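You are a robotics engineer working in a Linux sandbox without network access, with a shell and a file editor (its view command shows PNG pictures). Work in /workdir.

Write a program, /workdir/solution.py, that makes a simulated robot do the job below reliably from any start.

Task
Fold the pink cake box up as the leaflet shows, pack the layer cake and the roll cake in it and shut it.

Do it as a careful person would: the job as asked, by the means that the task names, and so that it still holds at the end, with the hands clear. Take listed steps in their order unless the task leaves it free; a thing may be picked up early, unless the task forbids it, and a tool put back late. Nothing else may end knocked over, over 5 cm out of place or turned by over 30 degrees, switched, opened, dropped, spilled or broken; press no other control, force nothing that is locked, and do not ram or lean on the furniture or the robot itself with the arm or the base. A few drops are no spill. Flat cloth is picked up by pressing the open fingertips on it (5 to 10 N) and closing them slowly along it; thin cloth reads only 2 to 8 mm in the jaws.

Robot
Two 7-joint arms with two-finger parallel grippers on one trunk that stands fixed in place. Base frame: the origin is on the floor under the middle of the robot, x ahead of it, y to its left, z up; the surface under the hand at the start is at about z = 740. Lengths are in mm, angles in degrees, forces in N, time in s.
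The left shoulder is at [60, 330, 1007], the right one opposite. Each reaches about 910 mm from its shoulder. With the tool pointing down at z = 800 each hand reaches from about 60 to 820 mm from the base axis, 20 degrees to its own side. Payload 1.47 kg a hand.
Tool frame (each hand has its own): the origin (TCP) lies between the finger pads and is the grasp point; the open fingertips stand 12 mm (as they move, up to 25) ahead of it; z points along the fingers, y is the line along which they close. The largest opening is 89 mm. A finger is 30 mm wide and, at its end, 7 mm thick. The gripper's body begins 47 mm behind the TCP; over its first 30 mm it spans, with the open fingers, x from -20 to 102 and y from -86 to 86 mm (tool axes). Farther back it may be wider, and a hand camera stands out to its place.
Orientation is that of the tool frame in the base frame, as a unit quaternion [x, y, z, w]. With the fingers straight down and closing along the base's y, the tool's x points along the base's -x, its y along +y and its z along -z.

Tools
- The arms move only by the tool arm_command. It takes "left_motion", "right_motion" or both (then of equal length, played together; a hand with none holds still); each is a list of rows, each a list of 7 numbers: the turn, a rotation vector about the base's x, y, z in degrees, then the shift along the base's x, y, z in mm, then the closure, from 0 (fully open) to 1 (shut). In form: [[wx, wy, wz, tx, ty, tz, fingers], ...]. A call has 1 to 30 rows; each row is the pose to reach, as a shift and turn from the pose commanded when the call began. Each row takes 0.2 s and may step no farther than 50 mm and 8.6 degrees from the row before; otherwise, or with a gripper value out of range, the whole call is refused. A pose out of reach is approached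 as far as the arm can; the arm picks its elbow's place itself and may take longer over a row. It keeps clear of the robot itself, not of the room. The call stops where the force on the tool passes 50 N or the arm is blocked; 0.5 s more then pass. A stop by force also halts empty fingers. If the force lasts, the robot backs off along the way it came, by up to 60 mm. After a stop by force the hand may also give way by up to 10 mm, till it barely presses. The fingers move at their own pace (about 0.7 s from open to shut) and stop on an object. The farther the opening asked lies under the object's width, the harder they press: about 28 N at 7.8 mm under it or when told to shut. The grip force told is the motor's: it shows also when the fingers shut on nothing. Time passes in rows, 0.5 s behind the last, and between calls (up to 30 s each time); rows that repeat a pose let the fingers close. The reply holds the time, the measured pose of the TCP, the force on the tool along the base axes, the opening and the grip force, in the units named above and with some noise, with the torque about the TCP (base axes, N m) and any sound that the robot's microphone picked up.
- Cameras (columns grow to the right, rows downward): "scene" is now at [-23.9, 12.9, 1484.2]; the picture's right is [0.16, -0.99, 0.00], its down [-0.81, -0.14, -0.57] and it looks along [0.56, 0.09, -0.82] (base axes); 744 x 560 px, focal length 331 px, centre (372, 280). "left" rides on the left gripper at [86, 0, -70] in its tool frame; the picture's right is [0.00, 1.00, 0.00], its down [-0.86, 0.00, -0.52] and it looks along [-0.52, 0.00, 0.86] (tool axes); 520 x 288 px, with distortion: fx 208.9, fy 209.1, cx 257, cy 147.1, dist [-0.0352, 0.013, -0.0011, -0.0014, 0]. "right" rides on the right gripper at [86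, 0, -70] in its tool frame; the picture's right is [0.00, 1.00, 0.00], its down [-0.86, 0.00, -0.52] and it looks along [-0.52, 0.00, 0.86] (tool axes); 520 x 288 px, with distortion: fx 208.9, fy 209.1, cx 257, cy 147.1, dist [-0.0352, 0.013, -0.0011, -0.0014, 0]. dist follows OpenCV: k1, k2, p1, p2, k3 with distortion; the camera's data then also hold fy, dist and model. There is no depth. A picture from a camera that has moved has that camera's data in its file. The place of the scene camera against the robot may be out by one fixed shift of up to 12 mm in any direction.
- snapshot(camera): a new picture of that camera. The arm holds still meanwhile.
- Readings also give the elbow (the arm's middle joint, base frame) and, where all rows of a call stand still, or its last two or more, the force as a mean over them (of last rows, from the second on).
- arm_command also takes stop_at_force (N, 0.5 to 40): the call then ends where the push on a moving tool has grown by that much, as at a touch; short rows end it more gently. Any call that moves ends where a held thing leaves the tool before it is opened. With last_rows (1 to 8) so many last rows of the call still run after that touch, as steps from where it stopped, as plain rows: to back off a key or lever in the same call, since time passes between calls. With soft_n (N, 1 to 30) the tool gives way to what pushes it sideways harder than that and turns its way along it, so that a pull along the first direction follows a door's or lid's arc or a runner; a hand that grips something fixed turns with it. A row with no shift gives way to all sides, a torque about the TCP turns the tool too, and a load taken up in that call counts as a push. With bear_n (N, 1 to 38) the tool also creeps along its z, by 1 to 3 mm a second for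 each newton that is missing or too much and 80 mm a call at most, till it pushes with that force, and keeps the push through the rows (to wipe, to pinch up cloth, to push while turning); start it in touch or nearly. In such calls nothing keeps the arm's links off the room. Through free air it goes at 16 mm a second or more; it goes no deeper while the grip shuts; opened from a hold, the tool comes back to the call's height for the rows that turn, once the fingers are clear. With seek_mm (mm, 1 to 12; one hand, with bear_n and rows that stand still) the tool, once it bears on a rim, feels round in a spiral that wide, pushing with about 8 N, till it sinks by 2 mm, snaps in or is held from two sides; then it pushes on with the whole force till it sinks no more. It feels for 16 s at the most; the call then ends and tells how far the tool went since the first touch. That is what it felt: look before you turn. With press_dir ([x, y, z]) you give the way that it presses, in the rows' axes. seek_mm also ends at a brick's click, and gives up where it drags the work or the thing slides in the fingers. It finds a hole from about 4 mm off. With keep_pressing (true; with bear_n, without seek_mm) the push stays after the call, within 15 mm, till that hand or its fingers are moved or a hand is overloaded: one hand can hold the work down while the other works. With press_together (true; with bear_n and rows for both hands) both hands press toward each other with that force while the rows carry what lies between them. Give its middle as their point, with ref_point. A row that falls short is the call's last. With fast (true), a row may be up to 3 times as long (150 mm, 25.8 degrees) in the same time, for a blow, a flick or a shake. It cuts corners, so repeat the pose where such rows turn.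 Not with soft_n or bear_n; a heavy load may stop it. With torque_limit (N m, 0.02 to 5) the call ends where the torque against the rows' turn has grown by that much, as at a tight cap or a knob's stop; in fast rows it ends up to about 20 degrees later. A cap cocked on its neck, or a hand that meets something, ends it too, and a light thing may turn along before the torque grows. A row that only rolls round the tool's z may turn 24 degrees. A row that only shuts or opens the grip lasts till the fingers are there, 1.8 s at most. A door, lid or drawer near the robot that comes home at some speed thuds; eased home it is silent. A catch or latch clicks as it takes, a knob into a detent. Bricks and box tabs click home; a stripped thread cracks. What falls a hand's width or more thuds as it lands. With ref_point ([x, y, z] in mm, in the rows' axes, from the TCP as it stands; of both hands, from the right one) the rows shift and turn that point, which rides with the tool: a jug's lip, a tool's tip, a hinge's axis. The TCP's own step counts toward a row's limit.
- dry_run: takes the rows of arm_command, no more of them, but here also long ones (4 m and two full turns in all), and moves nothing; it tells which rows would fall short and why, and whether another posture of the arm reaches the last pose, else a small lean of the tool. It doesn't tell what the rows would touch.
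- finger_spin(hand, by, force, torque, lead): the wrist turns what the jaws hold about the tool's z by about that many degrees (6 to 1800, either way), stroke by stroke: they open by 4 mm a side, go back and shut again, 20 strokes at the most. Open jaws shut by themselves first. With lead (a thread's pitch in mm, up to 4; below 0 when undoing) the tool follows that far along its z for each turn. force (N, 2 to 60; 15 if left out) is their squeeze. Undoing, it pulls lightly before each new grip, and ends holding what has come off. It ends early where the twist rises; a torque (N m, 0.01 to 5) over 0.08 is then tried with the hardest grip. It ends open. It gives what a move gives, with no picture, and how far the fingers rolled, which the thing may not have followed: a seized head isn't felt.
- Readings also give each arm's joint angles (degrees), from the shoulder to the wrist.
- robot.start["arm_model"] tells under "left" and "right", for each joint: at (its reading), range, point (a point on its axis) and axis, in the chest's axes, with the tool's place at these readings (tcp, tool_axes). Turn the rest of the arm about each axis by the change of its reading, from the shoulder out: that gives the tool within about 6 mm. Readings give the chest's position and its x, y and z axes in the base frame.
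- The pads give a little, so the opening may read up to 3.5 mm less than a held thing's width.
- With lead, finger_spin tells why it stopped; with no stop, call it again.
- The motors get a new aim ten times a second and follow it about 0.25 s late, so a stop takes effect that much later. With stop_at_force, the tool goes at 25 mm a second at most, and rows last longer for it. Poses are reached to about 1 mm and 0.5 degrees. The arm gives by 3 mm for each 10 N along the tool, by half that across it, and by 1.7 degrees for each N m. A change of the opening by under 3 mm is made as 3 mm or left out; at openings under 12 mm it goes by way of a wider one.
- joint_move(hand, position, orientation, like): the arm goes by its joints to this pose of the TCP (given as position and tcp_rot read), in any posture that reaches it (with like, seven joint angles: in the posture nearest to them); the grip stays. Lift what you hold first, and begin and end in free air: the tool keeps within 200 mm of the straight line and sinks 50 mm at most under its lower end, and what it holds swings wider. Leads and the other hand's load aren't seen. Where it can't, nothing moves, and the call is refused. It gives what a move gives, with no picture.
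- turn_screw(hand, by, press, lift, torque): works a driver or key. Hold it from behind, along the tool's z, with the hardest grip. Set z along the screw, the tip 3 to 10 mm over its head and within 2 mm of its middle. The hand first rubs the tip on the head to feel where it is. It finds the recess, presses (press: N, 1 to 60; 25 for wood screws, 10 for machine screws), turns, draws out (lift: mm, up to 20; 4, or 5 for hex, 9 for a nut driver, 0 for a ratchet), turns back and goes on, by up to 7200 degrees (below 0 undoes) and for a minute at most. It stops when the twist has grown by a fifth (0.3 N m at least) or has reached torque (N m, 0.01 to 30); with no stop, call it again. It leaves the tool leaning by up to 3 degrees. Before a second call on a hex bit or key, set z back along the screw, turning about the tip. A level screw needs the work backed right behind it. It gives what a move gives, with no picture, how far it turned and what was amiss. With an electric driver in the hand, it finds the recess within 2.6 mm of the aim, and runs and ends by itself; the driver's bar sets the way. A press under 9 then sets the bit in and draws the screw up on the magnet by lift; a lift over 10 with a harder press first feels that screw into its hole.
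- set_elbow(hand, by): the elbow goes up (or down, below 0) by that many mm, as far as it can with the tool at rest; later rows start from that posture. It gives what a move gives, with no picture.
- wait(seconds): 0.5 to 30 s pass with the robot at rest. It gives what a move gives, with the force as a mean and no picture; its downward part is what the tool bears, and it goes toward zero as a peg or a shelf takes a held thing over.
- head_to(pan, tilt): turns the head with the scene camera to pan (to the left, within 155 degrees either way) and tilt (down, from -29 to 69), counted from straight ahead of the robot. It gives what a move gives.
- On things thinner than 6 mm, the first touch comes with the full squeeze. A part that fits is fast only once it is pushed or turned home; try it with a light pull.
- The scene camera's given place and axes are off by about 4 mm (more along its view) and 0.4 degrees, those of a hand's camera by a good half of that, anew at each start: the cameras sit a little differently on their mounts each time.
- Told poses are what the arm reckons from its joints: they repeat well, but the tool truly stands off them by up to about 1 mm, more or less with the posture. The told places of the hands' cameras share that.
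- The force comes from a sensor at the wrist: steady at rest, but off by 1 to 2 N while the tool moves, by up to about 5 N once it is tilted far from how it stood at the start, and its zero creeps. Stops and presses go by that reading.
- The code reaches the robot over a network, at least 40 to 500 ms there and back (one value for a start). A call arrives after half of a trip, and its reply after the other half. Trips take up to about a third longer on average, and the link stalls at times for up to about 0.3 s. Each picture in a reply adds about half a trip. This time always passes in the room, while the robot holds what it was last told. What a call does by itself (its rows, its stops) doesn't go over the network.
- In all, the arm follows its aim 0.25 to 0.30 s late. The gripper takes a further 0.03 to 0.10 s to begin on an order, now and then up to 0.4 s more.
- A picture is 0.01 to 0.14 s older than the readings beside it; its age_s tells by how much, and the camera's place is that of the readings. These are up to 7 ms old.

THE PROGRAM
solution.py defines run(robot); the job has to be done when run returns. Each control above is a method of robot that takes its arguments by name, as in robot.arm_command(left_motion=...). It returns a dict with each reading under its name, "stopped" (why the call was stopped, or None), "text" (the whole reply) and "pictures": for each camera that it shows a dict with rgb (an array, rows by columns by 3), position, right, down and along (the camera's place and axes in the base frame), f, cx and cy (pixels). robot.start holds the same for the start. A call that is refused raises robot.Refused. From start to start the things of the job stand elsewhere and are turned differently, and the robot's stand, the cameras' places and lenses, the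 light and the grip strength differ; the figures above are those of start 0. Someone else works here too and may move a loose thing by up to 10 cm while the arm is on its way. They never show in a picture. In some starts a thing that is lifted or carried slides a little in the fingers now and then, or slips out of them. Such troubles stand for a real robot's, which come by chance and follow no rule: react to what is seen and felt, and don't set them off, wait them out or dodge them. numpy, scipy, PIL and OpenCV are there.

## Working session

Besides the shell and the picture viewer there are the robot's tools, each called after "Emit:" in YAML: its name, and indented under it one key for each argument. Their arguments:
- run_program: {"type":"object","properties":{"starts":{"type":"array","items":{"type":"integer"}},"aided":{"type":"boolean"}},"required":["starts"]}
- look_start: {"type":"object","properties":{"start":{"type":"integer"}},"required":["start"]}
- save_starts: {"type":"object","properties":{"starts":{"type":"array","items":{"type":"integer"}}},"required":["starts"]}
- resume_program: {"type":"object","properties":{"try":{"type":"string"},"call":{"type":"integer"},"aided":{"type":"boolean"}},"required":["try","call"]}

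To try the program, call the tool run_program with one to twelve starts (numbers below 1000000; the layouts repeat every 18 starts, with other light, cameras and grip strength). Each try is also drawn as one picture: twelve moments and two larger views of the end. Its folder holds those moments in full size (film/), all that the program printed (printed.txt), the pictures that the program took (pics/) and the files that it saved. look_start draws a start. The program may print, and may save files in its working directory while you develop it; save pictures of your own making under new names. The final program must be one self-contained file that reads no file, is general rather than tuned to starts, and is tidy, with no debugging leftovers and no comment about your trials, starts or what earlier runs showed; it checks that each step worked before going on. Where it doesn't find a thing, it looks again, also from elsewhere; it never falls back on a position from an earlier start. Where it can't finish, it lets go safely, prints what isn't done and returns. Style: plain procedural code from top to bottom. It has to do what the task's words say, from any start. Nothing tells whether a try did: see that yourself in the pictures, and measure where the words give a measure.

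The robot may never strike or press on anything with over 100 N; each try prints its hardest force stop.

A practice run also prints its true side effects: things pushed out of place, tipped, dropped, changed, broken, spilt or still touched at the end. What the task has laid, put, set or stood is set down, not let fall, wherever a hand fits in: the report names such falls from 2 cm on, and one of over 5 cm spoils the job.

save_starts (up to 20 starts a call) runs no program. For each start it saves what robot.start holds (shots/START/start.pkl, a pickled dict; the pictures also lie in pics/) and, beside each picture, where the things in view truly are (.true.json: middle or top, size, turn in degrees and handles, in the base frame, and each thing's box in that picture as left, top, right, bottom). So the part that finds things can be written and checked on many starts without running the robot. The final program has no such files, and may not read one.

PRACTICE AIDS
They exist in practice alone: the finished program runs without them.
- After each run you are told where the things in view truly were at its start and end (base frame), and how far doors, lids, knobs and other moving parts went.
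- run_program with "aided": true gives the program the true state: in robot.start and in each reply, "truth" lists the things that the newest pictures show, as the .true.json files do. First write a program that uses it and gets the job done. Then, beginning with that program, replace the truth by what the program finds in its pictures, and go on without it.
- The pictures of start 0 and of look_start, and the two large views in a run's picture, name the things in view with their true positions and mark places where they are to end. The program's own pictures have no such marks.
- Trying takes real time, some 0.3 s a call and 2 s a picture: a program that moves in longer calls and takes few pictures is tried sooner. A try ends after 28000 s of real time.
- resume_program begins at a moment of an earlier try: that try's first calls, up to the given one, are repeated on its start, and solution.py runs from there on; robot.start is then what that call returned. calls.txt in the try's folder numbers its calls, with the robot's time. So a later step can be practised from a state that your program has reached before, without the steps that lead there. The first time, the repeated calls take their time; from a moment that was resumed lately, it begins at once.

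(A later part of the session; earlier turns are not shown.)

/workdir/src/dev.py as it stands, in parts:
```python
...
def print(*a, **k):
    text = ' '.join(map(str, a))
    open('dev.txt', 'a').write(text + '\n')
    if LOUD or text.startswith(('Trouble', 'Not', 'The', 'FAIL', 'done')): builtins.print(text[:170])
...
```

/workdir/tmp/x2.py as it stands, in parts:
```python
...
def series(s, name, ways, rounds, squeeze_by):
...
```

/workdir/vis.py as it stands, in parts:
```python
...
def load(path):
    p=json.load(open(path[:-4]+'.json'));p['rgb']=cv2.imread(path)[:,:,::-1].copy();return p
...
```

```bash
cd /workdir && cat src/e_steps.py
```

```text
# ---------------------------------------------------------------- laying the blank out

def push_board(s, name, direction, distance):
    """Pushes a board along one of its axes with two fingertips."""
    board = state['boards'][name]
    half = np.abs(direction @ turn(board[3])[:, :2]) @ BOARD_SIZE / 2
    yaw = s * ((s * np.degrees(np.arctan2(direction[1], direction[0])) + 135) % 180 - 135)
    start = vec(*board[:2], 5) - direction * (half + 28)
    poses = [start + (0, 0, 110), start, start + direction * (12.5 + distance), start + direction * distance,
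             start + direction * distance + (0, 0, 110)]
    goals = [waypoint(tip, down(yaw), 55, (0, 0, 0)) for tip in poses]
    play({s: goals[:1]})
    play({s: goals[1:]}, mm=10)


def uncover(name):
    """Pushes a board that lies on the blank off it, the shortest way, while the other hand holds the blank."""
    board, outline = state['boards'][name], placed(BLANK, state['pose'])
    s = 1 if board[1] > state['pose'][1] else -1
    directions = [turn(board[3] + quarter)[:, 0] for quarter in (0, 90, 180, 270)]
    distance, direction = next((d, way) for d in range(4, 400, 4) for way in directions
                               if gap(outline, board + np.r_[way * d, 0], BOARD_SIZE) > 8)
    path(-s, [((0, -s * 20, 60), down(), 0)])
    press(-s, 0, -s * 20, down(), 0, 6)
    push_board(s, name, direction, distance)
    state['pushes'].append((s, name, direction, distance))
    shift(-s, vec(0, 0, 80))
    state['boards'][name] = find_cake(name)


def overhang(v):
    """How far the front wall juts over the table's edge, all across a finger at v."""
    return state['edge'] - placed(vec((-121.5, v - 8), (-121.5, v + 8)), state['pose'])[:, 0].max()


def lifting_place():
    """The v at which the front wall juts out best for a finger to get under it."""
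    return min((-70, -55, -40, -25, 25, 40, 55, 70), key=lambda v: abs(overhang(v) - 24) + 0.05 * abs(abs(v) - 50))


def drag():
    """Strokes the blank toward the table's edge with light fingertips, of whose way it follows about half."""
    pose, way = state['pose'], np.clip(max(overhang(50), overhang(-50)) - 24, -70, 40)
    move = max((vec(way, aside, 0) for aside in range(-40, 41, 4)),
               key=lambda move: sum(min(room(pose + share * move), 10) for share in (0.2, 0.5, 1.2)) - 0.05 * abs(move[1]))
    path(-1, [((70, 0, 60), down(), 89)])
    press(-1, 70, 0, down(), 89, 1.5)
    position, R, _ = state[-1]
    play({-1: [(position + 2 * move, R, 89)]}, mm=12)
    shift(-1, vec(0, 0, 50))


# ---------------------------------------------------------------- front and back

def raise_front():
    """Folds the overhanging front wall from below, far past upright because it springs back."""
    v = lifting_place()
    wrist_y = placed(vec(-270, v), state['pose'])[1]
    s, R = 1 if wrist_y < 0 else -1, down(0, 35, np.interp(wrist_y, (-190, -70, 70, 190), (-25, 0, 0, 25)))

    def under(angle, reach, depth=0):
        c, n = cos_sin(angle)
        return vec(-63.6 - reach * c, v, reach * n) + depth * R[:, 2] - 15.5 * R[:, 0], R
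    path(-s, [((45, 0.6 * v, 60), lean(0, 10, -s * 10))])
    press(-s, 45, 0.6 * v, lean(0, 10, -s * 10), 0, 9)
    swing(s, waypoint((-150, v, 100), R))
    path(s, [under(0, 65, -30), under(0, 65, 18), under(0, 60, 18)], mm=20)
    path(s, [under(t, 59, 18) for t in range(5, 51, 5)] + [under(t, 43) for t in np.linspace(58, 148, 16)])
    call('wait', seconds=20)
    path(s, [under(110, 46), under(75, 50), ((-100, v, 80), R), ((-110, s * 110, 130), down())])
    shift(-s, vec(0, 0, 100))


def front_pose(s, h, opening=0, u=-63.6):
    return vec(u, s * 35, h), down(-s * 90), opening


def pinch_front(s):
    path(s, [front_pose(s, 110, 49, -73), front_pose(s, 30, 49, -73)])
    path(s, [front_pose(s, 30, 27, -66), front_pose(s, 31)], hold=3)
    holds(s, 1, 3.5, 'the front wall')


def holds(s, least, most, what):
    if not least < reading(s, 'gripper_width') < most:
        raise RuntimeError('the %s hand does not hold %s' % (HAND[s], what))


def carry(s, pose):
    state['pose'] = pose
    path(s, [front_pose(s, 31.5)], mm=25, deg=5, hold=1, loaded=True)
    holds(s, 1, 3.5, 'the front wall')


def release_front(s):
    path(s, [front_pose(s, 30.5), front_pose(s, 31, 44, -66)], hold=2)
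    path(s, [front_pose(s, 110, 44, -68)])


def move_box(pose):
    pinch_front(-1)
    carry(-1, pose)
    release_front(-1)


def behind_lid(s, angle, v=71):
    """Shut fingers reaching in from the side, under the tuck flap as lid and back wall turn up together."""
    c, n = cos_sin(angle)
    gap_under = 20 * abs(c) + 10 * n
    tip = vec(63.6 + 208 * c + gap_under * n, s * v, 208 * n - gap_under * c - np.interp(angle, (60, 100), (11, 0)))
    return tip, down(-s * np.interp(angle, (30, 70, 110, 150), (100, 90, 90, 110)), 50)


def lift_lid(pose):
    """Tips the blank over the table's edge, so that the other hand gets under the lid and can bend it up."""
    def tipped(angle, opening=0, back=0):
        tip, R, _ = front_pose(-1, 31)
        return rot((0, -1, 0), angle) @ (tip - R[:, 2] * back), rot((0, -1, 0), angle) @ R, opening
    pinch_front(-1)
    carry(-1, pose)
    tip, R = vec(274, 58, 25), down(-102, 68)
    swing(1, waypoint(tip + (0, 60, 110), R))
    path(-1, [tipped(t) for t in (4, 8, 12, 15, 18)], hold=1, loaded=True)
    holds(-1, 1, 3.5, 'the front wall')
    path(1, [(tip + (10, 60, 50), R), (tip + (9, 45, 8), R), (tip, R)], mm=20)
    path(-1, [tipped(t) for t in (15, 13, 11.5)], hold=1)
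    path(-1, [tipped(11.5, 36)], hold=2)
    path(-1, [tipped(11.5, 36, 60), ((10, -10, 85), lean(90, -20)), ((30, -10, 25), lean(90, -20))])
    path(-1, [((30, -10, -3), lean(90, -20))], mm=6)
    path(1, [behind_lid(1, t) for t in (*range(25, 97, 5), 85, 70, 55, 40, 28)]
         + [behind_lid(1, 28, 125), behind_lid(1, 50, 200)])
    shift(-1, vec(0, 0, 110))


def hold_side(s):
    """Presses a flat side wall onto the table with open fingers."""
    R = lean(s * 90, 0, s * 14)
    path(s, [((0, s * 205, 90), R, 89)])
    press(s, 0, s * 188, R, 89, 4.5)


def raise_back():
    hold_side(-1)
    path(1, [behind_lid(1, 50, 200), behind_lid(1, 20, 130), behind_lid(1, 20)])
    path(1, [behind_lid(1, t) for t in range(25, 151, 5)])
    call('wait', seconds=25)
    path(1, [behind_lid(1, t) for t in (135, 120, 105, 90, 75, 62)] + [behind_lid(1, 62, 200)])
    shift(-1, vec(0, 0, 110))


def against(name, folds, u, v, R, half=(15.5, 10)):
    """Shut fingertips that touch the outside of a panel at this point of it."""
    point, axes = on_panel(name, folds, u, v)
    return point - axes[:, 2] * (1 + np.abs(axes[:, 2] @ R[:, :2]) @ half), R


def fold_ears(s):
    """Folds the ears of both walls right over, so that they spring back to a little inside the side's line."""
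    def ear(wall, angle):
        name = '%s %s ear' % (HAND[s], wall)
        if wall == 'back':
            R, leaning, u = lean(s * 20, np.interp(angle, (0, 90), (-15, -30)), s * 52), (78, 86, 80, 70), 87.6
        else:
            R, leaning, u = lean(-s * 60, 0, s * 10), (78, 88, 84, 74), -87.6
        return against(name, {wall: np.interp(angle, (0, 30, 90, 160), leaning), name: angle}, u, s * 133.4, R)
    hold_side(-s)
    for wall, ways_in, ways_out in (('back', ((20, 70, 80), (20, 40, 28), (20, 0, 0)), ((-35, 0, 10), (-60, 20, 55))),
                                    ('front', ((-20, 0, 75), (-20, 0, 0)), ((25, 0, 10), (25, 0, 60)))):
        tip, R = ear(wall, 0)
        path(s, [(tip + vec(*way) * (1, s, 1), R) for way in ways_in] + [ear(wall, t) for t in range(0, 171, 10)])
        call('wait', seconds=2)
        tip, R = ear(wall, 170)
        path(s, [(tip + vec(*way) * (1, s, 1), R) for way in ways_out])
    path(s, [((-60, s * 170, 110), R)])
    shift(-s, vec(0, 0, 110))


# ---------------------------------------------------------------- the side walls

def beside(s, corner, slant, opening=0):
    """Jaws across side s, slanting outward; corner is the (v, h) of the outer fingertip's pad."""
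    c, n = cos_sin(slant)
    R = rot((-s, 0, 0), slant) @ lean(0, -np.interp(slant, (40, 65), (13, 0)))
    return vec(-32, s * (corner[0] - opening / 2 * c), corner[1] + opening / 2 * n), R, opening


def tipped_up(v, h, tilt):
    """Where a point gets to when the box is tipped about its far bottom edge."""
    c, n = cos_sin(tilt)
    return vec(-95.8 + (v + 95.8) * c - h * n, (v + 95.8) * n + h * c)


def under_side(s, v, h, tilt):
    return beside(s, tipped_up(v, h, tilt) + 7 * vec(*cos_sin(70)) * (1, -1), 70)


def rolling(s, angle):
    """One finger stays outside the wall while the other takes the inner wall over its top.

    It pushes close to the two creases at first, so that the outer one of them gives way before the inner one.
    """
    reach = np.interp(angle, (50, 90, 115, 140, 155), (22, 17, 17, 36, 48))
    c, n = cos_sin(angle)
    inner = vec(np.interp(angle, (0, 90, 180), (96.8, 93, 90)) - reach * n, np.interp(angle, (0, 90, 180), (59, 60, 59)) + reach * c)
    outer = vec(97.5, min(46, inner[1]))
    across = inner - outer
    return beside(s, outer, np.degrees(np.arctan2(across[1], -across[0])), np.linalg.norm(across))


def roll_inner_wall(s):
    """Rolls the raised wall's inner half over the ears and seats its tabs. True if it then stands firm."""
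    path(s, [beside(s, (98, 46), 80, opening) for opening in (0, 17, 34, 34)])
    path(s, [rolling(s, t) for t in range(15, 146, 5)])
    call('wait', seconds=10)
    path(s, [rolling(s, t) for t in (150, 155, 160)])
    path(s, [beside(s, (93.5, 13), 0)], hold=4)
    path(s, [beside(s, (98, 14), 0, 10)], hold=5)
    # A lighter grip that slides down the wall takes the tabs into their slots.
    path(s, [beside(s, (101.5, 26), 0, 16)], hold=2)
    path(s, [beside(s, (94.5, 26), 0, 2)], hold=4)
    path(s, [beside(s, (94.5, 11), 0, 2)], mm=1.5)
    path(s, [beside(s, (98, 12), 0, 10)], hold=4)
    path(s, [beside(s, (105, 16), 0, 24)], hold=3)
    path(s, [beside(s, (105, 72), 0, 24), beside(s, (93, 72), 0)], hold=2)
    unloaded = reading(s, 'force')[2]
    path(s, [beside(s, (93, 64), 0), beside(s, (93, 57.5), 0)], mm=4, hold=8)
    firm = reading(s, 'force')[2] > unloaded + 5
    path(s, [beside(s, (93, 110), 0), beside(s, (200, 130), 0)])
    return firm


def fold_side(s):
    """Raises a side wall and rolls it over the ears.

    The other hand holds the far side, by its ears or by its finished wall, and tips the box
    so that the fingers get under the flat wall.
    """
    walled, side = -s in state['walled'], HAND[s]

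    def clamp(h, opening=0, tilt=0, v=93.4):
        v, h = tipped_up(-v, h + (22.2 if walled else 2.2), tilt)
        return vec(4, s * v, h), rot((s, 0, 0), tilt) @ lean(s * 180, -8), opening

    def outside(angle, reach, tilt=0):
        c, n = cos_sin(angle)
        return under_side(s, 95.8 + reach * c + n, 1 + reach * n - c, tilt)
    tip, R, opening = clamp(4, 36, v=94)
    way_in = [(tip + (-70, -s * 20, 120), down(s * 90), opening)] + [
        (tip + offset, R, opening) for offset in ((-40, 0, 100), (-8, 0, 60), (0, 0, 4))]
    aside = ((0, s * 230, 165), down(-s * 45, 30))
    path(-s, way_in)
    if not walled:
        path(-s, [(tip - (0, 0, 4), R, opening)], mm=3)
        path(s, [aside, behind_lid(s, 58, 200)] + [behind_lid(s, t) for t in (58, 65, 75, 83, 87)])
    path(-s, [clamp(1.5, 26), clamp(2.5, 16), clamp(3)], hold=3)
    holds(-s, *((5, 8) if walled else (1, 3.5)), 'the far side')
    if not walled:
        path(s, [behind_lid(s, 80), behind_lid(s, 70), behind_lid(s, 70, 200), aside])

    path(s, [beside(s, (250, 120), 50), under_side(s, 240, -18, 12)])
    path(-s, [clamp(3.5, 0, 12)], mm=10, deg=3, hold=1, loaded=True)
    path(s, [under_side(s, v, h, 12) for v, h in ((203, -14), (200, 0), (192, 24), (176, 42), (155, 48))], mm=15)
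    stages = ((45, 62, 9), (55, 52, 5), (65, 48, 2), (72, 47, 0), (80, 47, 0), (90, 47, 0))
    play({-s: [waypoint(*clamp(3.5 if tilt else 2.5, 0, tilt)) for _, _, tilt in stages],
          s: [waypoint(*outside(*stage)) for stage in stages]}, mm=6, deg=2)
    state['folds'].update({side + ' outer': 50, side + ' top': 40, side + ' inner': 55})
    for again in (False, True, True):
        if again:
            path(s, [beside(s, (200, 90), 50)] + [outside(t, 47) for t in (25, 45, 60, 72, 80, 90)], mm=15)
        if roll_inner_wall(s):
            state['walled'].add(s)
            break
    path(-s, [clamp(8, 40, v=94)], hold=2)
    path(-s, way_in[2::-1])


# ---------------------------------------------------------------- the lid's flaps

def fold_tuck():
    """Creases the tuck flap only a little past square: its spring is what keeps the lid shut."""
    def grip(angle, opening=0, out=0):
        point, axes = on_panel('tuck', {'back': 90, 'tuck': angle}, 272.7, -66)
        z = unit(vec(0, 1, 0) - 0.2 * axes[:, 0])
        x = unit(z * (axes[:, 0] @ z) - axes[:, 0])
        return point - z * out, np.column_stack([x, np.cross(z, x), z]), opening
    pinch_front(1)
    path(-1, [((20, -220, 220), lean(0, 0, -70), 44), grip(0, 44, 130), grip(0, 44, 60), grip(0, 44)])
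    path(-1, [grip(0)], hold=3)
    holds(-1, 1, 3.5, 'the tuck flap')
    path(-1, [grip(t) for t in (*range(5, 101, 5), *range(95, 59, -5))])
    path(-1, [grip(60, 36)], hold=2)
    path(-1, [grip(60, 36, 110), ((40, -220, 190), lean(0, 0, -60))])
    release_front(1)


def fold_wing(s):
    """Folds a wing of the lid right over, so that it springs back to square."""
    name = HAND[s] + ' wing'

    def wing(angle):
        folds = {'back': np.interp(angle, (60, 160), (90, 86.5)), 'lid': np.interp(angle, (0, 20, 90, 160), (0, 8, 0, -6)), name: angle}
        R = lean(s * 20, np.interp(angle, (0, 90), (0, -30)), s * 52)
        return against(name, folds, 163, s * np.interp(angle, (90, 125), (119.5, 126)), R)
    pinch_front(-s)
    tip, R = wing(0)
    path(s, [(tip + (20, s * 80, 40), R), (tip + (20, 0, 0), R)] + [wing(t) for t in np.linspace(0, 164, 18)])
    call('wait', seconds=10)
    tip, R = wing(164)
    path(s, [(tip + (-35, 0, 0), R), (tip + (-65, s * 15, 5), R), ((-30, s * 200, 140), R)])
    release_front(-s)


# ---------------------------------------------------------------- the cakes

SQUEEZE = {'layer cake': 9.4, 'roll cake': 4.4}
GRIP_NEEDED = {'layer cake': 2.5, 'roll cake': 1.0}
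TIPS_ABOVE_FOOT = {'layer cake': 6, 'roll cake': 11}


def squeeze(s, name):
    """Grips the cake between the open fingers, no harder than it needs; a slack grip is taken anew."""
    position, R, _ = state[s]
    for closer in (0, 0, 0, 1, 1, 2, 3, 5, 7):
        play({s: [(position, R, 47)]}, hold=2)
        play({s: [(position, R, CAKE_SIZE[1] - SQUEEZE[name] - closer)]}, hold=6)
        force = grip_force(s)
        if force > GRIP_NEEDED[name]:
            if force < 0.3 * (CAKE_SIZE[1] - reading(s, 'gripper_width')):
                print('The %s has given in the grip and may keep a dent.' % name)
            return
    raise RuntimeError('the fingers do not feel the ' + name)


def grasp(s, name, place):
    """Comes down on a cake, looking again on the way, and grips it."""
    def over(height, opening):
        return waypoint((*place[:2], height), down(s * ((s * place[3] + 135) % 180 - 135)), opening, (0, 0, 0))
    height = 135
    for _ in range(6):
        play({s: [over(height, 70)]}, hold=2)
        seen = cake_in(photograph(HAND[s]), name, place, (130, 130), 3)
        if seen is None:
            raise RuntimeError('the hand camera does not show the ' + name)
        steady, place = np.linalg.norm(seen[:2] - place[:2]) < 7, seen
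        if steady and height == 66:
            break
        height = 66 if steady or height == 135 else 135
    else:
        raise RuntimeError('the %s does not stay in place' % name)
    play({s: [over(56, 64)]})
    play({s: [over(20, 64), over(3, 64)]}, mm=6, stop_at_force=2.5)
    if tips_height(s) > BOARD_HEIGHT + 12:
        raise RuntimeError('the fingers came down on top of the ' + name)
    foot = BOARD_HEIGHT if tips_height(s) > 6 else 0
    play({s: [over(foot + TIPS_ABOVE_FOOT[name], 47)]})
    squeeze(s, name)


def offset_in_hand(s, name):
    """How far the held cake lies off the fingers' middle along the tool's x, told by the end under the hand's camera."""
    view, (position, R) = photograph(HAND[s]), measured(s)
    xs, top = np.arange(30, 115, 0.5), tip_ahead(state[s][2]) + TIPS_ABOVE_FOOT[name] - CAKE_HEIGHT[name]
    points = position + np.stack(np.broadcast_arrays(xs[:, None], np.arange(-8, 9, 2), top), -1) @ R.T
    colour = sample(view, 'rosiness', points).mean(1) * (1 if name == 'layer cake' else -1)
    steps = np.convolve(colour, np.repeat((-1, 1), 12) / 12, 'valid')
    return xs[12 + steps.argmax()] - CAKE_SIZE[0] / 2 if steps.max() > 0.25 else np.inf


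def droops(s, name, view):
    """Whether the cake has pivoted between the fingers; seen from the head it then looks turned."""
    position, R = measured(s)
    guess = vec(*position[:2], TABLE + tips_height(s) - TIPS_ABOVE_FOOT[name], np.degrees(np.arctan2(R[1, 0], R[0, 0])))
    seen = cake_in(view, name, guess, (40, 40))
    return seen is not None and abs((seen[3] - guess[3] + 90) % 180 - 90) > 7


def stow(s, name, u):
    """Lifts the cake round the lid's wing, allows for any sliding in the fingers, lowers it and lets go."""
    R, floor = down(-s * 90), 2.5 + TIPS_ABOVE_FOOT[name]

    def carry_by(*stops, **options):
        return path(s, [((u, v, floor + up), R, state[s][2]) for u, v, up in stops], loaded=True, **options)
    shift(s, vec(0, 0, 30), mm=10, loaded=True)
    u_now, v_now = in_box_frame(measured(s)[0])
    carry_by((u_now, s * max(abs(v_now), 215), 40), (-60, s * 215, 40), mm=25, deg=7, hold=1)
    view = photograph('scene')
    pose, _, filled = box_in(view, {})
    if filled < BOX_SEEN:
        raise RuntimeError('the box is not to be seen')
    state['pose'], v = pose, s * offset_in_hand(s, name)
    if abs(v) > 30 or (name == 'roll cake' and droops(s, name, view)) or not holds_cake(s):
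        raise RuntimeError('the %s has slipped in the fingers' % name)
    carry_by((-66, s * 200, 82), (-66, v, 82), (-26, v, 80), (-22, v, 64), mm=22, hold=1)
    carry_by((u - 2, v, 40), (u, v, 20), (u, v, 0), mm=15, stop_at_force=5)
    if tips_height(s) > floor + 10:
        raise RuntimeError('something is in the way of the ' + name)
    shift(s, vec(0, 0, 0), 44, hold=3)
    path(s, [((u, v, 46), R, 44)], mm=12)
    path(s, [((-24, v, 70), R, 44), ((-66, v, 100), R), ((-66, s * 150, 130), R)])


def pack(name, u):
    """Sets a cake down across the box, or else beside it."""
    place = find_cake(name)
    s = 1 if place[1] > state['pose'][1] else -1
    grasp(s, name, place)
    opening = state[s][2]
    try:
        stow(s, name, u)
    except RuntimeError:
        if holds_cake(s):
            u_now, v_now = in_box_frame(measured(s)[0])
            way_out = ((u_now - 6, v_now), (-66, v_now), (-66, s * 215)) if abs(v_now) < 200 else ()
            path(s, [((*stop, 96), down(-s * 90), opening) for stop in way_out], mm=22, loaded=True)
            shift(s, vec(0, 0, TIPS_ABOVE_FOOT[name] - tips_height(s)), opening, mm=10, stop_at_force=5)
        raise


def push_cake_back(name):
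    """Pushes a cake to the back of the box, where the lid leaves the hand no room to set it down.

    The left fingers feel their way down past the front wall, and the right hand bears on a side wall while they push.
    """
    v, R = in_box_frame(state['packed'][name])[1], down(90)
    path(1, [((-66, 150, 120), R), ((-66, v, 100), R), ((-42, v, 70), R), ((-42, v, 52), R)], mm=25)
    if all(path(1, [((u, v, 47), R), ((u, v, 27), R)], stop_at_force=4) for u in range(-50, -37, 3)):
        raise RuntimeError('there is no room for the fingers before the ' + name)
    path(-1, [beside(-1, (200, 130), 50), beside(-1, (85, 76), 62)])
    if not path(-1, [beside(-1, (85, 52), 62)], stop_at_force=3):
        raise RuntimeError('the side wall was not felt')
    shift(-1, vec(0, 0, -3.5))
    path(1, [((-34, v, 27), R), ((14, v, 24), lean(90, -14)), ((4, v, 27), lean(90, -14))], mm=8)
    path(1, [((-24, v, 70), R), ((-66, v, 100), R), ((-66, 150, 130), R)])
    path(-1, [beside(-1, (90, 80), 62), beside(-1, (200, 130), 50)])


# ---------------------------------------------------------------- shutting

def tuck_in(s):
    """One hand swings the tuck flap in past the front wall while the other rolls the lid down."""
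    R = lean(-s * 90, -55)

    def on_tuck(lid, tuck, reach=36):
        return against('tuck', {'back': 90, 'lid': lid, 'tuck': tuck}, 245.7 + reach, 0, R, (15.5, 7))

    def on_lid(lid, back=0):
        """The fingers stand behind the hinge and stop the box from sliding; their knuckle holds the lid."""
        c, n = cos_sin(lid - 32)
        return vec(64.6 + back + 18 * n + 11 * c, 0, 59.5 - 18 * c + 11 * n), lean(s * 90, 32 - lid)
    swing(s, waypoint((-140, 0, 230), R))
    path(s, [((-140, 0, 70), R), ((-110, 0, 40), R), ((-73, 0, 32), R)], mm=30)
    path(-s, [((130, -s * 190, 110), down(s * 90)), ((130, -s * 120, 50), down(s * 90)), on_lid(32, 54)])
    path(-s, [on_lid(t) for t in (32, 40, 46, 51)], mm=8, deg=3)
    path(s, [((-135, 0, 60), R), ((-135, 0, 160), R), on_tuck(55, 0)])
    path(s, [on_tuck(55, t) for t in range(20, 115, 4)], mm=4)
    stages = ((60, 114), (64, 114), (68, 112, 30), (72, 104, 22), (76, 60, 22))
    play({-s: [waypoint(*on_lid(stage[0])) for stage in stages], s: [waypoint(*on_tuck(*stage)) for stage in stages]}, mm=3, deg=1.5)
    path(s, [((-135, 0, 60), R)])
    path(-s, [on_lid(84)], deg=2)
    shift(-s, vec(0, 0, 50))
    path(-s, [((60, -s * 60, 170), down(s * 90))])
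    path(s, [((-140, 0, 230), R)])
    swing(s, park_pose(s))


def shut_lid():
    """Tucks the flap in unless it is in, then holds the lid home for a while so that its crease sets."""
    s = 1 if state['pose'][1] < 0 else -1
    if not folded('lid', 66):
        tuck_in(s)
    path(-s, [((-45, 0, 150), down(s * 90)), ((-45, 0, 85), down(s * 90))])
    path(-s, [((-45, 0, 56), down(s * 90))], mm=3, stop_at_force=10)
    call('wait', seconds=10)
    shift(-s, vec(0, 0, 110))
```

```bash
cd /workdir && cat > tmp/ts2.py <<'E'
import pickle,sys,numpy as np,cv2
def gap_series(run):
    cal,out=pickle.load(open(f'/workdir/runs/{run}/series.pkl','rb'))
    calls=[l.split() for l in open(f'/workdir/runs/{run}/calls.txt')]
    snaps=[float(c[1]) for c in calls if c[3]=='snapshot']
    ref=cv2.cvtColor(out[0][3][-1][2],cv2.COLOR_RGB2GRAY).astype(np.float32)
    boxes=[(165,200,30,75),(165,200,185,230)]
    def measure(im):
        g=cv2.cvtColor(im,cv2.COLOR_RGB2GRAY).astype(np.float32); xs=[]
        for y0,y1,x0,x1 in boxes:
            T=cv2.resize(ref[y0:y1,x0:x1],None,fx=6,fy=6,interpolation=cv2.INTER_CUBIC)
            I=cv2.resize(g[y0-8:y1+8,x0-28:x1+28],None,fx=6,fy=6,interpolation=cv2.INTER_CUBIC)
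            m=cv2.matchTemplate(I,T,cv2.TM_CCOEFF_NORMED); y,x=np.unravel_index(m.argmax(),m.shape)
            if 0<x<m.shape[1]-1: a,b,c=m[y,x-1:x+2]; x=x+0.5*(a-c)/(a-2*b+c)
            xs.append(x/6-28)
        return xs[1]-xs[0]
    res=[]
    for asked,t0,S,pics in out:
        ts=[t for t in snaps if t>=t0+S[0][0]-0.06][:len(pics)]
        res.append((asked,S,[((p[0] if p[0] else t)-p[1]-t0,measure(p[2])) for t,p in zip(ts,pics)]))
    k=np.polyfit([r[2][-1][1] for r in res],[r[1][-1][1] for r in res],1)
    return [(a,S,[(t,np.polyval(k,g)) for t,g in P]) for a,S,P in res]
for run in sys.argv[1:]:
    print(run)
    for a,S,P in gap_series(run):
        print('%.0f'%a,'t%.2f w%.1f F%.1f |'%S[0],'%.2f..%.2f'%(P[0][0],P[-1][0]),' '.join('%.1f'%p[1] for p in P),'| w%.1f F%.1f'%S[-1][1:])
E
python3 tmp/ts2.py 156_start11 156_start217; cat runs/156_start11/printed.txt | tail -20; cat runs/156_start11/dev.txt | tail -20
```

```text
156_start11
39 t0.80 w39.8 F1.7 | 0.87..1.86 39.7 39.6 39.6 39.5 39.5 39.6 39.6 39.5 39.5 39.5 39.5 39.5 | w39.8 F1.2
39 t0.80 w40.2 F2.0 | 0.87..1.85 40.0 39.8 39.7 39.6 39.6 39.6 39.6 39.6 39.6 39.6 39.6 39.6 | w39.8 F1.8
39 t1.30 w39.4 F1.7 | 1.37..2.38 39.4 39.3 39.3 39.3 39.3 39.3 39.4 39.4 39.4 39.4 39.4 39.4 | w39.4 F1.4
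39 t1.30 w39.4 F1.4 | 1.36..2.37 39.4 39.4 39.4 39.4 39.4 39.4 39.4 39.4 39.4 39.4 39.4 39.4 | w39.4 F1.6
39 t1.40 w39.8 F1.2 | 1.45..2.46 39.5 39.5 39.6 39.6 39.6 39.6 39.6 39.6 39.6 39.6 39.6 39.6 | w39.8 F1.6
39 t0.80 w39.8 F2.5 | 0.87..1.76 39.7 39.6 39.6 39.6 39.5 39.5 39.5 39.5 39.5 39.5 39.5 39.5 | w39.4 F1.7
39 t1.40 w39.8 F1.7 | 1.47..2.46 39.5 39.5 39.5 39.5 39.5 39.5 39.5 39.5 39.5 39.5 39.5 39.5 | w39.4 F1.0
39 t1.30 w39.4 F1.7 | 1.34..2.37 39.1 39.1 39.1 39.1 39.1 39.1 39.1 39.1 39.1 39.1 39.1 39.1 | w39.4 F2.2
39 t1.40 w38.2 F2.0 | 1.37..2.35 38.5 38.6 38.5 38.6 38.6 38.5 38.5 38.6 38.5 38.5 38.5 38.5 | w38.2 F2.5
39 t1.40 w37.8 F1.8 | 1.46..2.38 38.2 38.2 38.2 38.2 38.2 38.2 38.2 38.2 38.3 38.3 38.3 38.3 | w38.2 F1.7
39 t1.40 w39.8 F2.0 | 1.45..2.36 39.6 39.6 39.6 39.6 39.6 39.6 39.6 39.6 39.7 39.7 39.7 39.7 | w39.8 F2.2
39 t1.30 w37.8 F1.7 | 1.35..2.35 38.1 38.2 38.2 38.2 38.1 38.2 38.1 38.2 38.2 38.2 38.2 38.2 | w37.8 F2.0
39 t0.90 w39.8 F2.6 | 0.87..1.87 39.7 39.8 39.9 39.8 39.8 39.8 39.9 39.8 39.9 39.8 39.8 39.8 | w39.8 F1.9
39 t1.40 w38.2 F1.5 | 1.38..2.38 38.7 38.7 38.7 38.7 38.7 38.7 38.7 38.7 38.7 38.7 38.7 38.7 | w38.2 F1.1
33 t1.40 w34.3 F6.5 | 1.45..2.36 34.2 34.1 34.1 34.0 33.9 33.9 33.9 33.9 33.9 33.9 33.9 33.9 | w33.9 F6.4
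33 t1.30 w34.7 F5.2 | 1.37..2.36 34.6 34.5 34.5 34.6 34.5 34.5 34.5 34.5 34.5 34.5 34.5 34.5 | w34.7 F5.5
33 t1.30 w34.7 F4.8 | 1.37..2.37 34.5 34.5 34.5 34.5 34.5 34.5 34.6 34.6 34.6 34.6 34.5 34.6 | w34.7 F4.7
33 t1.40 w34.7 F4.9 | 1.36..2.36 34.5 34.5 34.5 34.6 34.6 34.6 34.6 34.6 34.6 34.6 34.6 34.6 | w34.7 F5.6
33 t1.40 w34.3 F5.8 | 1.47..2.47 34.4 34.4 34.3 34.3 34.4 34.3 34.4 34.4 34.4 34.4 34.4 34.4 | w34.3 F5.6
33 t1.00 w33.9 F7.8 | 0.95..1.96 33.8 33.7 33.5 33.4 33.1 32.7 33.3 33.5 37.5 35.8 34.3 33.4 | w33.5 F1.7
33 t1.30 w33.1 F1.5 | 1.37..2.37 33.2 33.2 33.2 33.2 33.2 33.2 33.2 33.2 33.2 33.2 33.2 33.2 | w33.1 F1.0
33 t1.40 w33.1 F1.8 | 1.35..2.48 33.2 33.2 33.2 33.2 33.2 33.1 33.1 33.1 33.1 33.1 33.1 33.1 | w33.1 F1.3
156_start217
39 t0.80 w39.7 F4.3 | 0.87..1.66 39.5 39.0 38.8 38.8 38.7 38.8 38.8 38.8 38.8 38.8 38.8 38.8 | w38.9 F2.8
39 t1.50 w34.5 F0.0 | 1.56..2.38 35.6 40.4 40.4 40.4 40.4 40.4 40.4 40.5 40.5 40.5 40.5 40.5 | w40.3 F0.3
39 t1.40 w32.8 F8.1 | 1.38..2.26 32.6 32.6 32.4 32.4 37.2 39.0 39.0 39.0 39.0 39.0 39.0 39.0 | w39.1 F0.5
39 t0.90 w39.7 F4.7 | 0.87..1.76 39.2 38.6 38.0 36.4 34.4 33.2 36.2 39.6 38.9 38.8 38.8 38.9 | w39.1 F0.4
39 t1.30 w37.7 F1.8 | 1.38..2.17 37.5 37.5 37.5 37.4 37.4 37.4 37.4 37.4 37.4 37.4 37.4 37.4 | w37.7 F1.6
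39 t1.40 w39.1 F0.6 | 1.37..2.27 39.0 39.0 39.1 39.1 39.1 39.1 39.1 39.1 39.1 39.1 39.1 39.1 | w39.1 F0.9
39 t0.80 w39.7 F5.0 | 0.76..1.56 39.6 38.6 38.1 36.5 34.0 33.8 39.4 39.1 39.0 39.0 39.1 39.1 | w39.1 F0.8
39 t1.40 w40.0 F2.2 | 1.36..2.28 39.9 39.9 39.9 39.9 39.9 39.9 39.9 39.9 39.9 39.9 39.9 39.9 | w40.0 F2.2
39 t1.30 w39.1 F0.5 | 1.38..2.17 39.1 39.0 39.0 39.0 39.0 39.0 39.0 39.0 39.0 39.0 39.1 39.0 | w39.1 F0.9
39 t1.40 w38.9 F0.0 | 1.36..2.18 38.7 38.7 38.7 38.7 38.8 38.8 38.9 39.1 39.1 39.1 39.1 39.0 | w39.1 F0.5
39 t1.40 w40.3 F0.5 | 1.38..2.16 40.3 39.2 39.1 39.1 39.1 39.1 39.2 39.2 39.3 39.5 39.5 39.4 | w39.1 F0.8
39 t1.40 w37.7 F0.8 | 1.38..2.15 37.5 37.5 37.4 37.4 37.4 37.4 37.4 37.4 37.4 37.4 37.4 37.4 | w37.7 F1.4
39 t1.30 w38.9 F0.6 | 1.37..2.17 38.8 38.8 38.8 38.8 38.8 38.8 38.8 38.8 38.8 38.8 38.8 38.8 | w38.9 F0.4
39 t1.40 w37.7 F1.8 | 1.38..2.25 37.4 37.4 37.4 37.4 37.4 37.4 37.4 37.4 37.3 37.3 37.3 37.3 | w37.1 F1.9
33 t1.40 w34.5 F3.6 | 1.37..2.28 34.4 34.3 34.3 34.3 34.3 34.3 34.4 34.4 34.4 34.4 34.4 34.4 | w34.5 F4.0
33 t1.30 w33.9 F4.6 | 1.37..2.15 33.8 33.7 33.7 33.7 33.6 33.6 33.6 33.7 33.6 33.6 33.7 33.6 | w33.9 F3.8
33 t1.40 w33.1 F0.9 | 1.37..2.27 32.9 33.0 32.9 30.5 29.4 28.8 34.8 35.4 35.4 35.4 35.4 35.4 | w34.5 F3.4
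33 t1.30 w32.5 F0.0 | 1.38..2.27 34.0 35.5 35.5 35.4 35.4 35.4 35.4 35.4 35.0 34.4 34.0 33.5 | w32.8 F2.3
33 t1.30 w30.4 F15.3 | 1.36..2.15 30.0 33.4 41.4 42.5 42.5 41.1 34.3 34.2 33.8 33.6 33.4 33.3 | w33.1 F1.6
33 t1.40 w33.6 F1.9 | 1.36..2.27 33.4 33.4 33.4 33.4 33.3 33.3 33.3 33.3 33.3 33.3 33.3 33.3 | w33.6 F1.7
33 t1.30 w33.6 F2.1 | 1.37..2.18 33.3 33.3 33.3 33.3 33.3 33.3 33.3 33.3 33.3 33.3 33.3 33.3 | w33.6 F0.9
33 t1.30 w33.6 F1.7 | 1.37..2.15 33.4 33.3 33.3 33.3 33.3 33.3 33.3 33.3 33.3 33.3 33.3 33.3 | w33.6 F1.4
The box is folded, packed and shut.
The box is folded, packed and shut.
```

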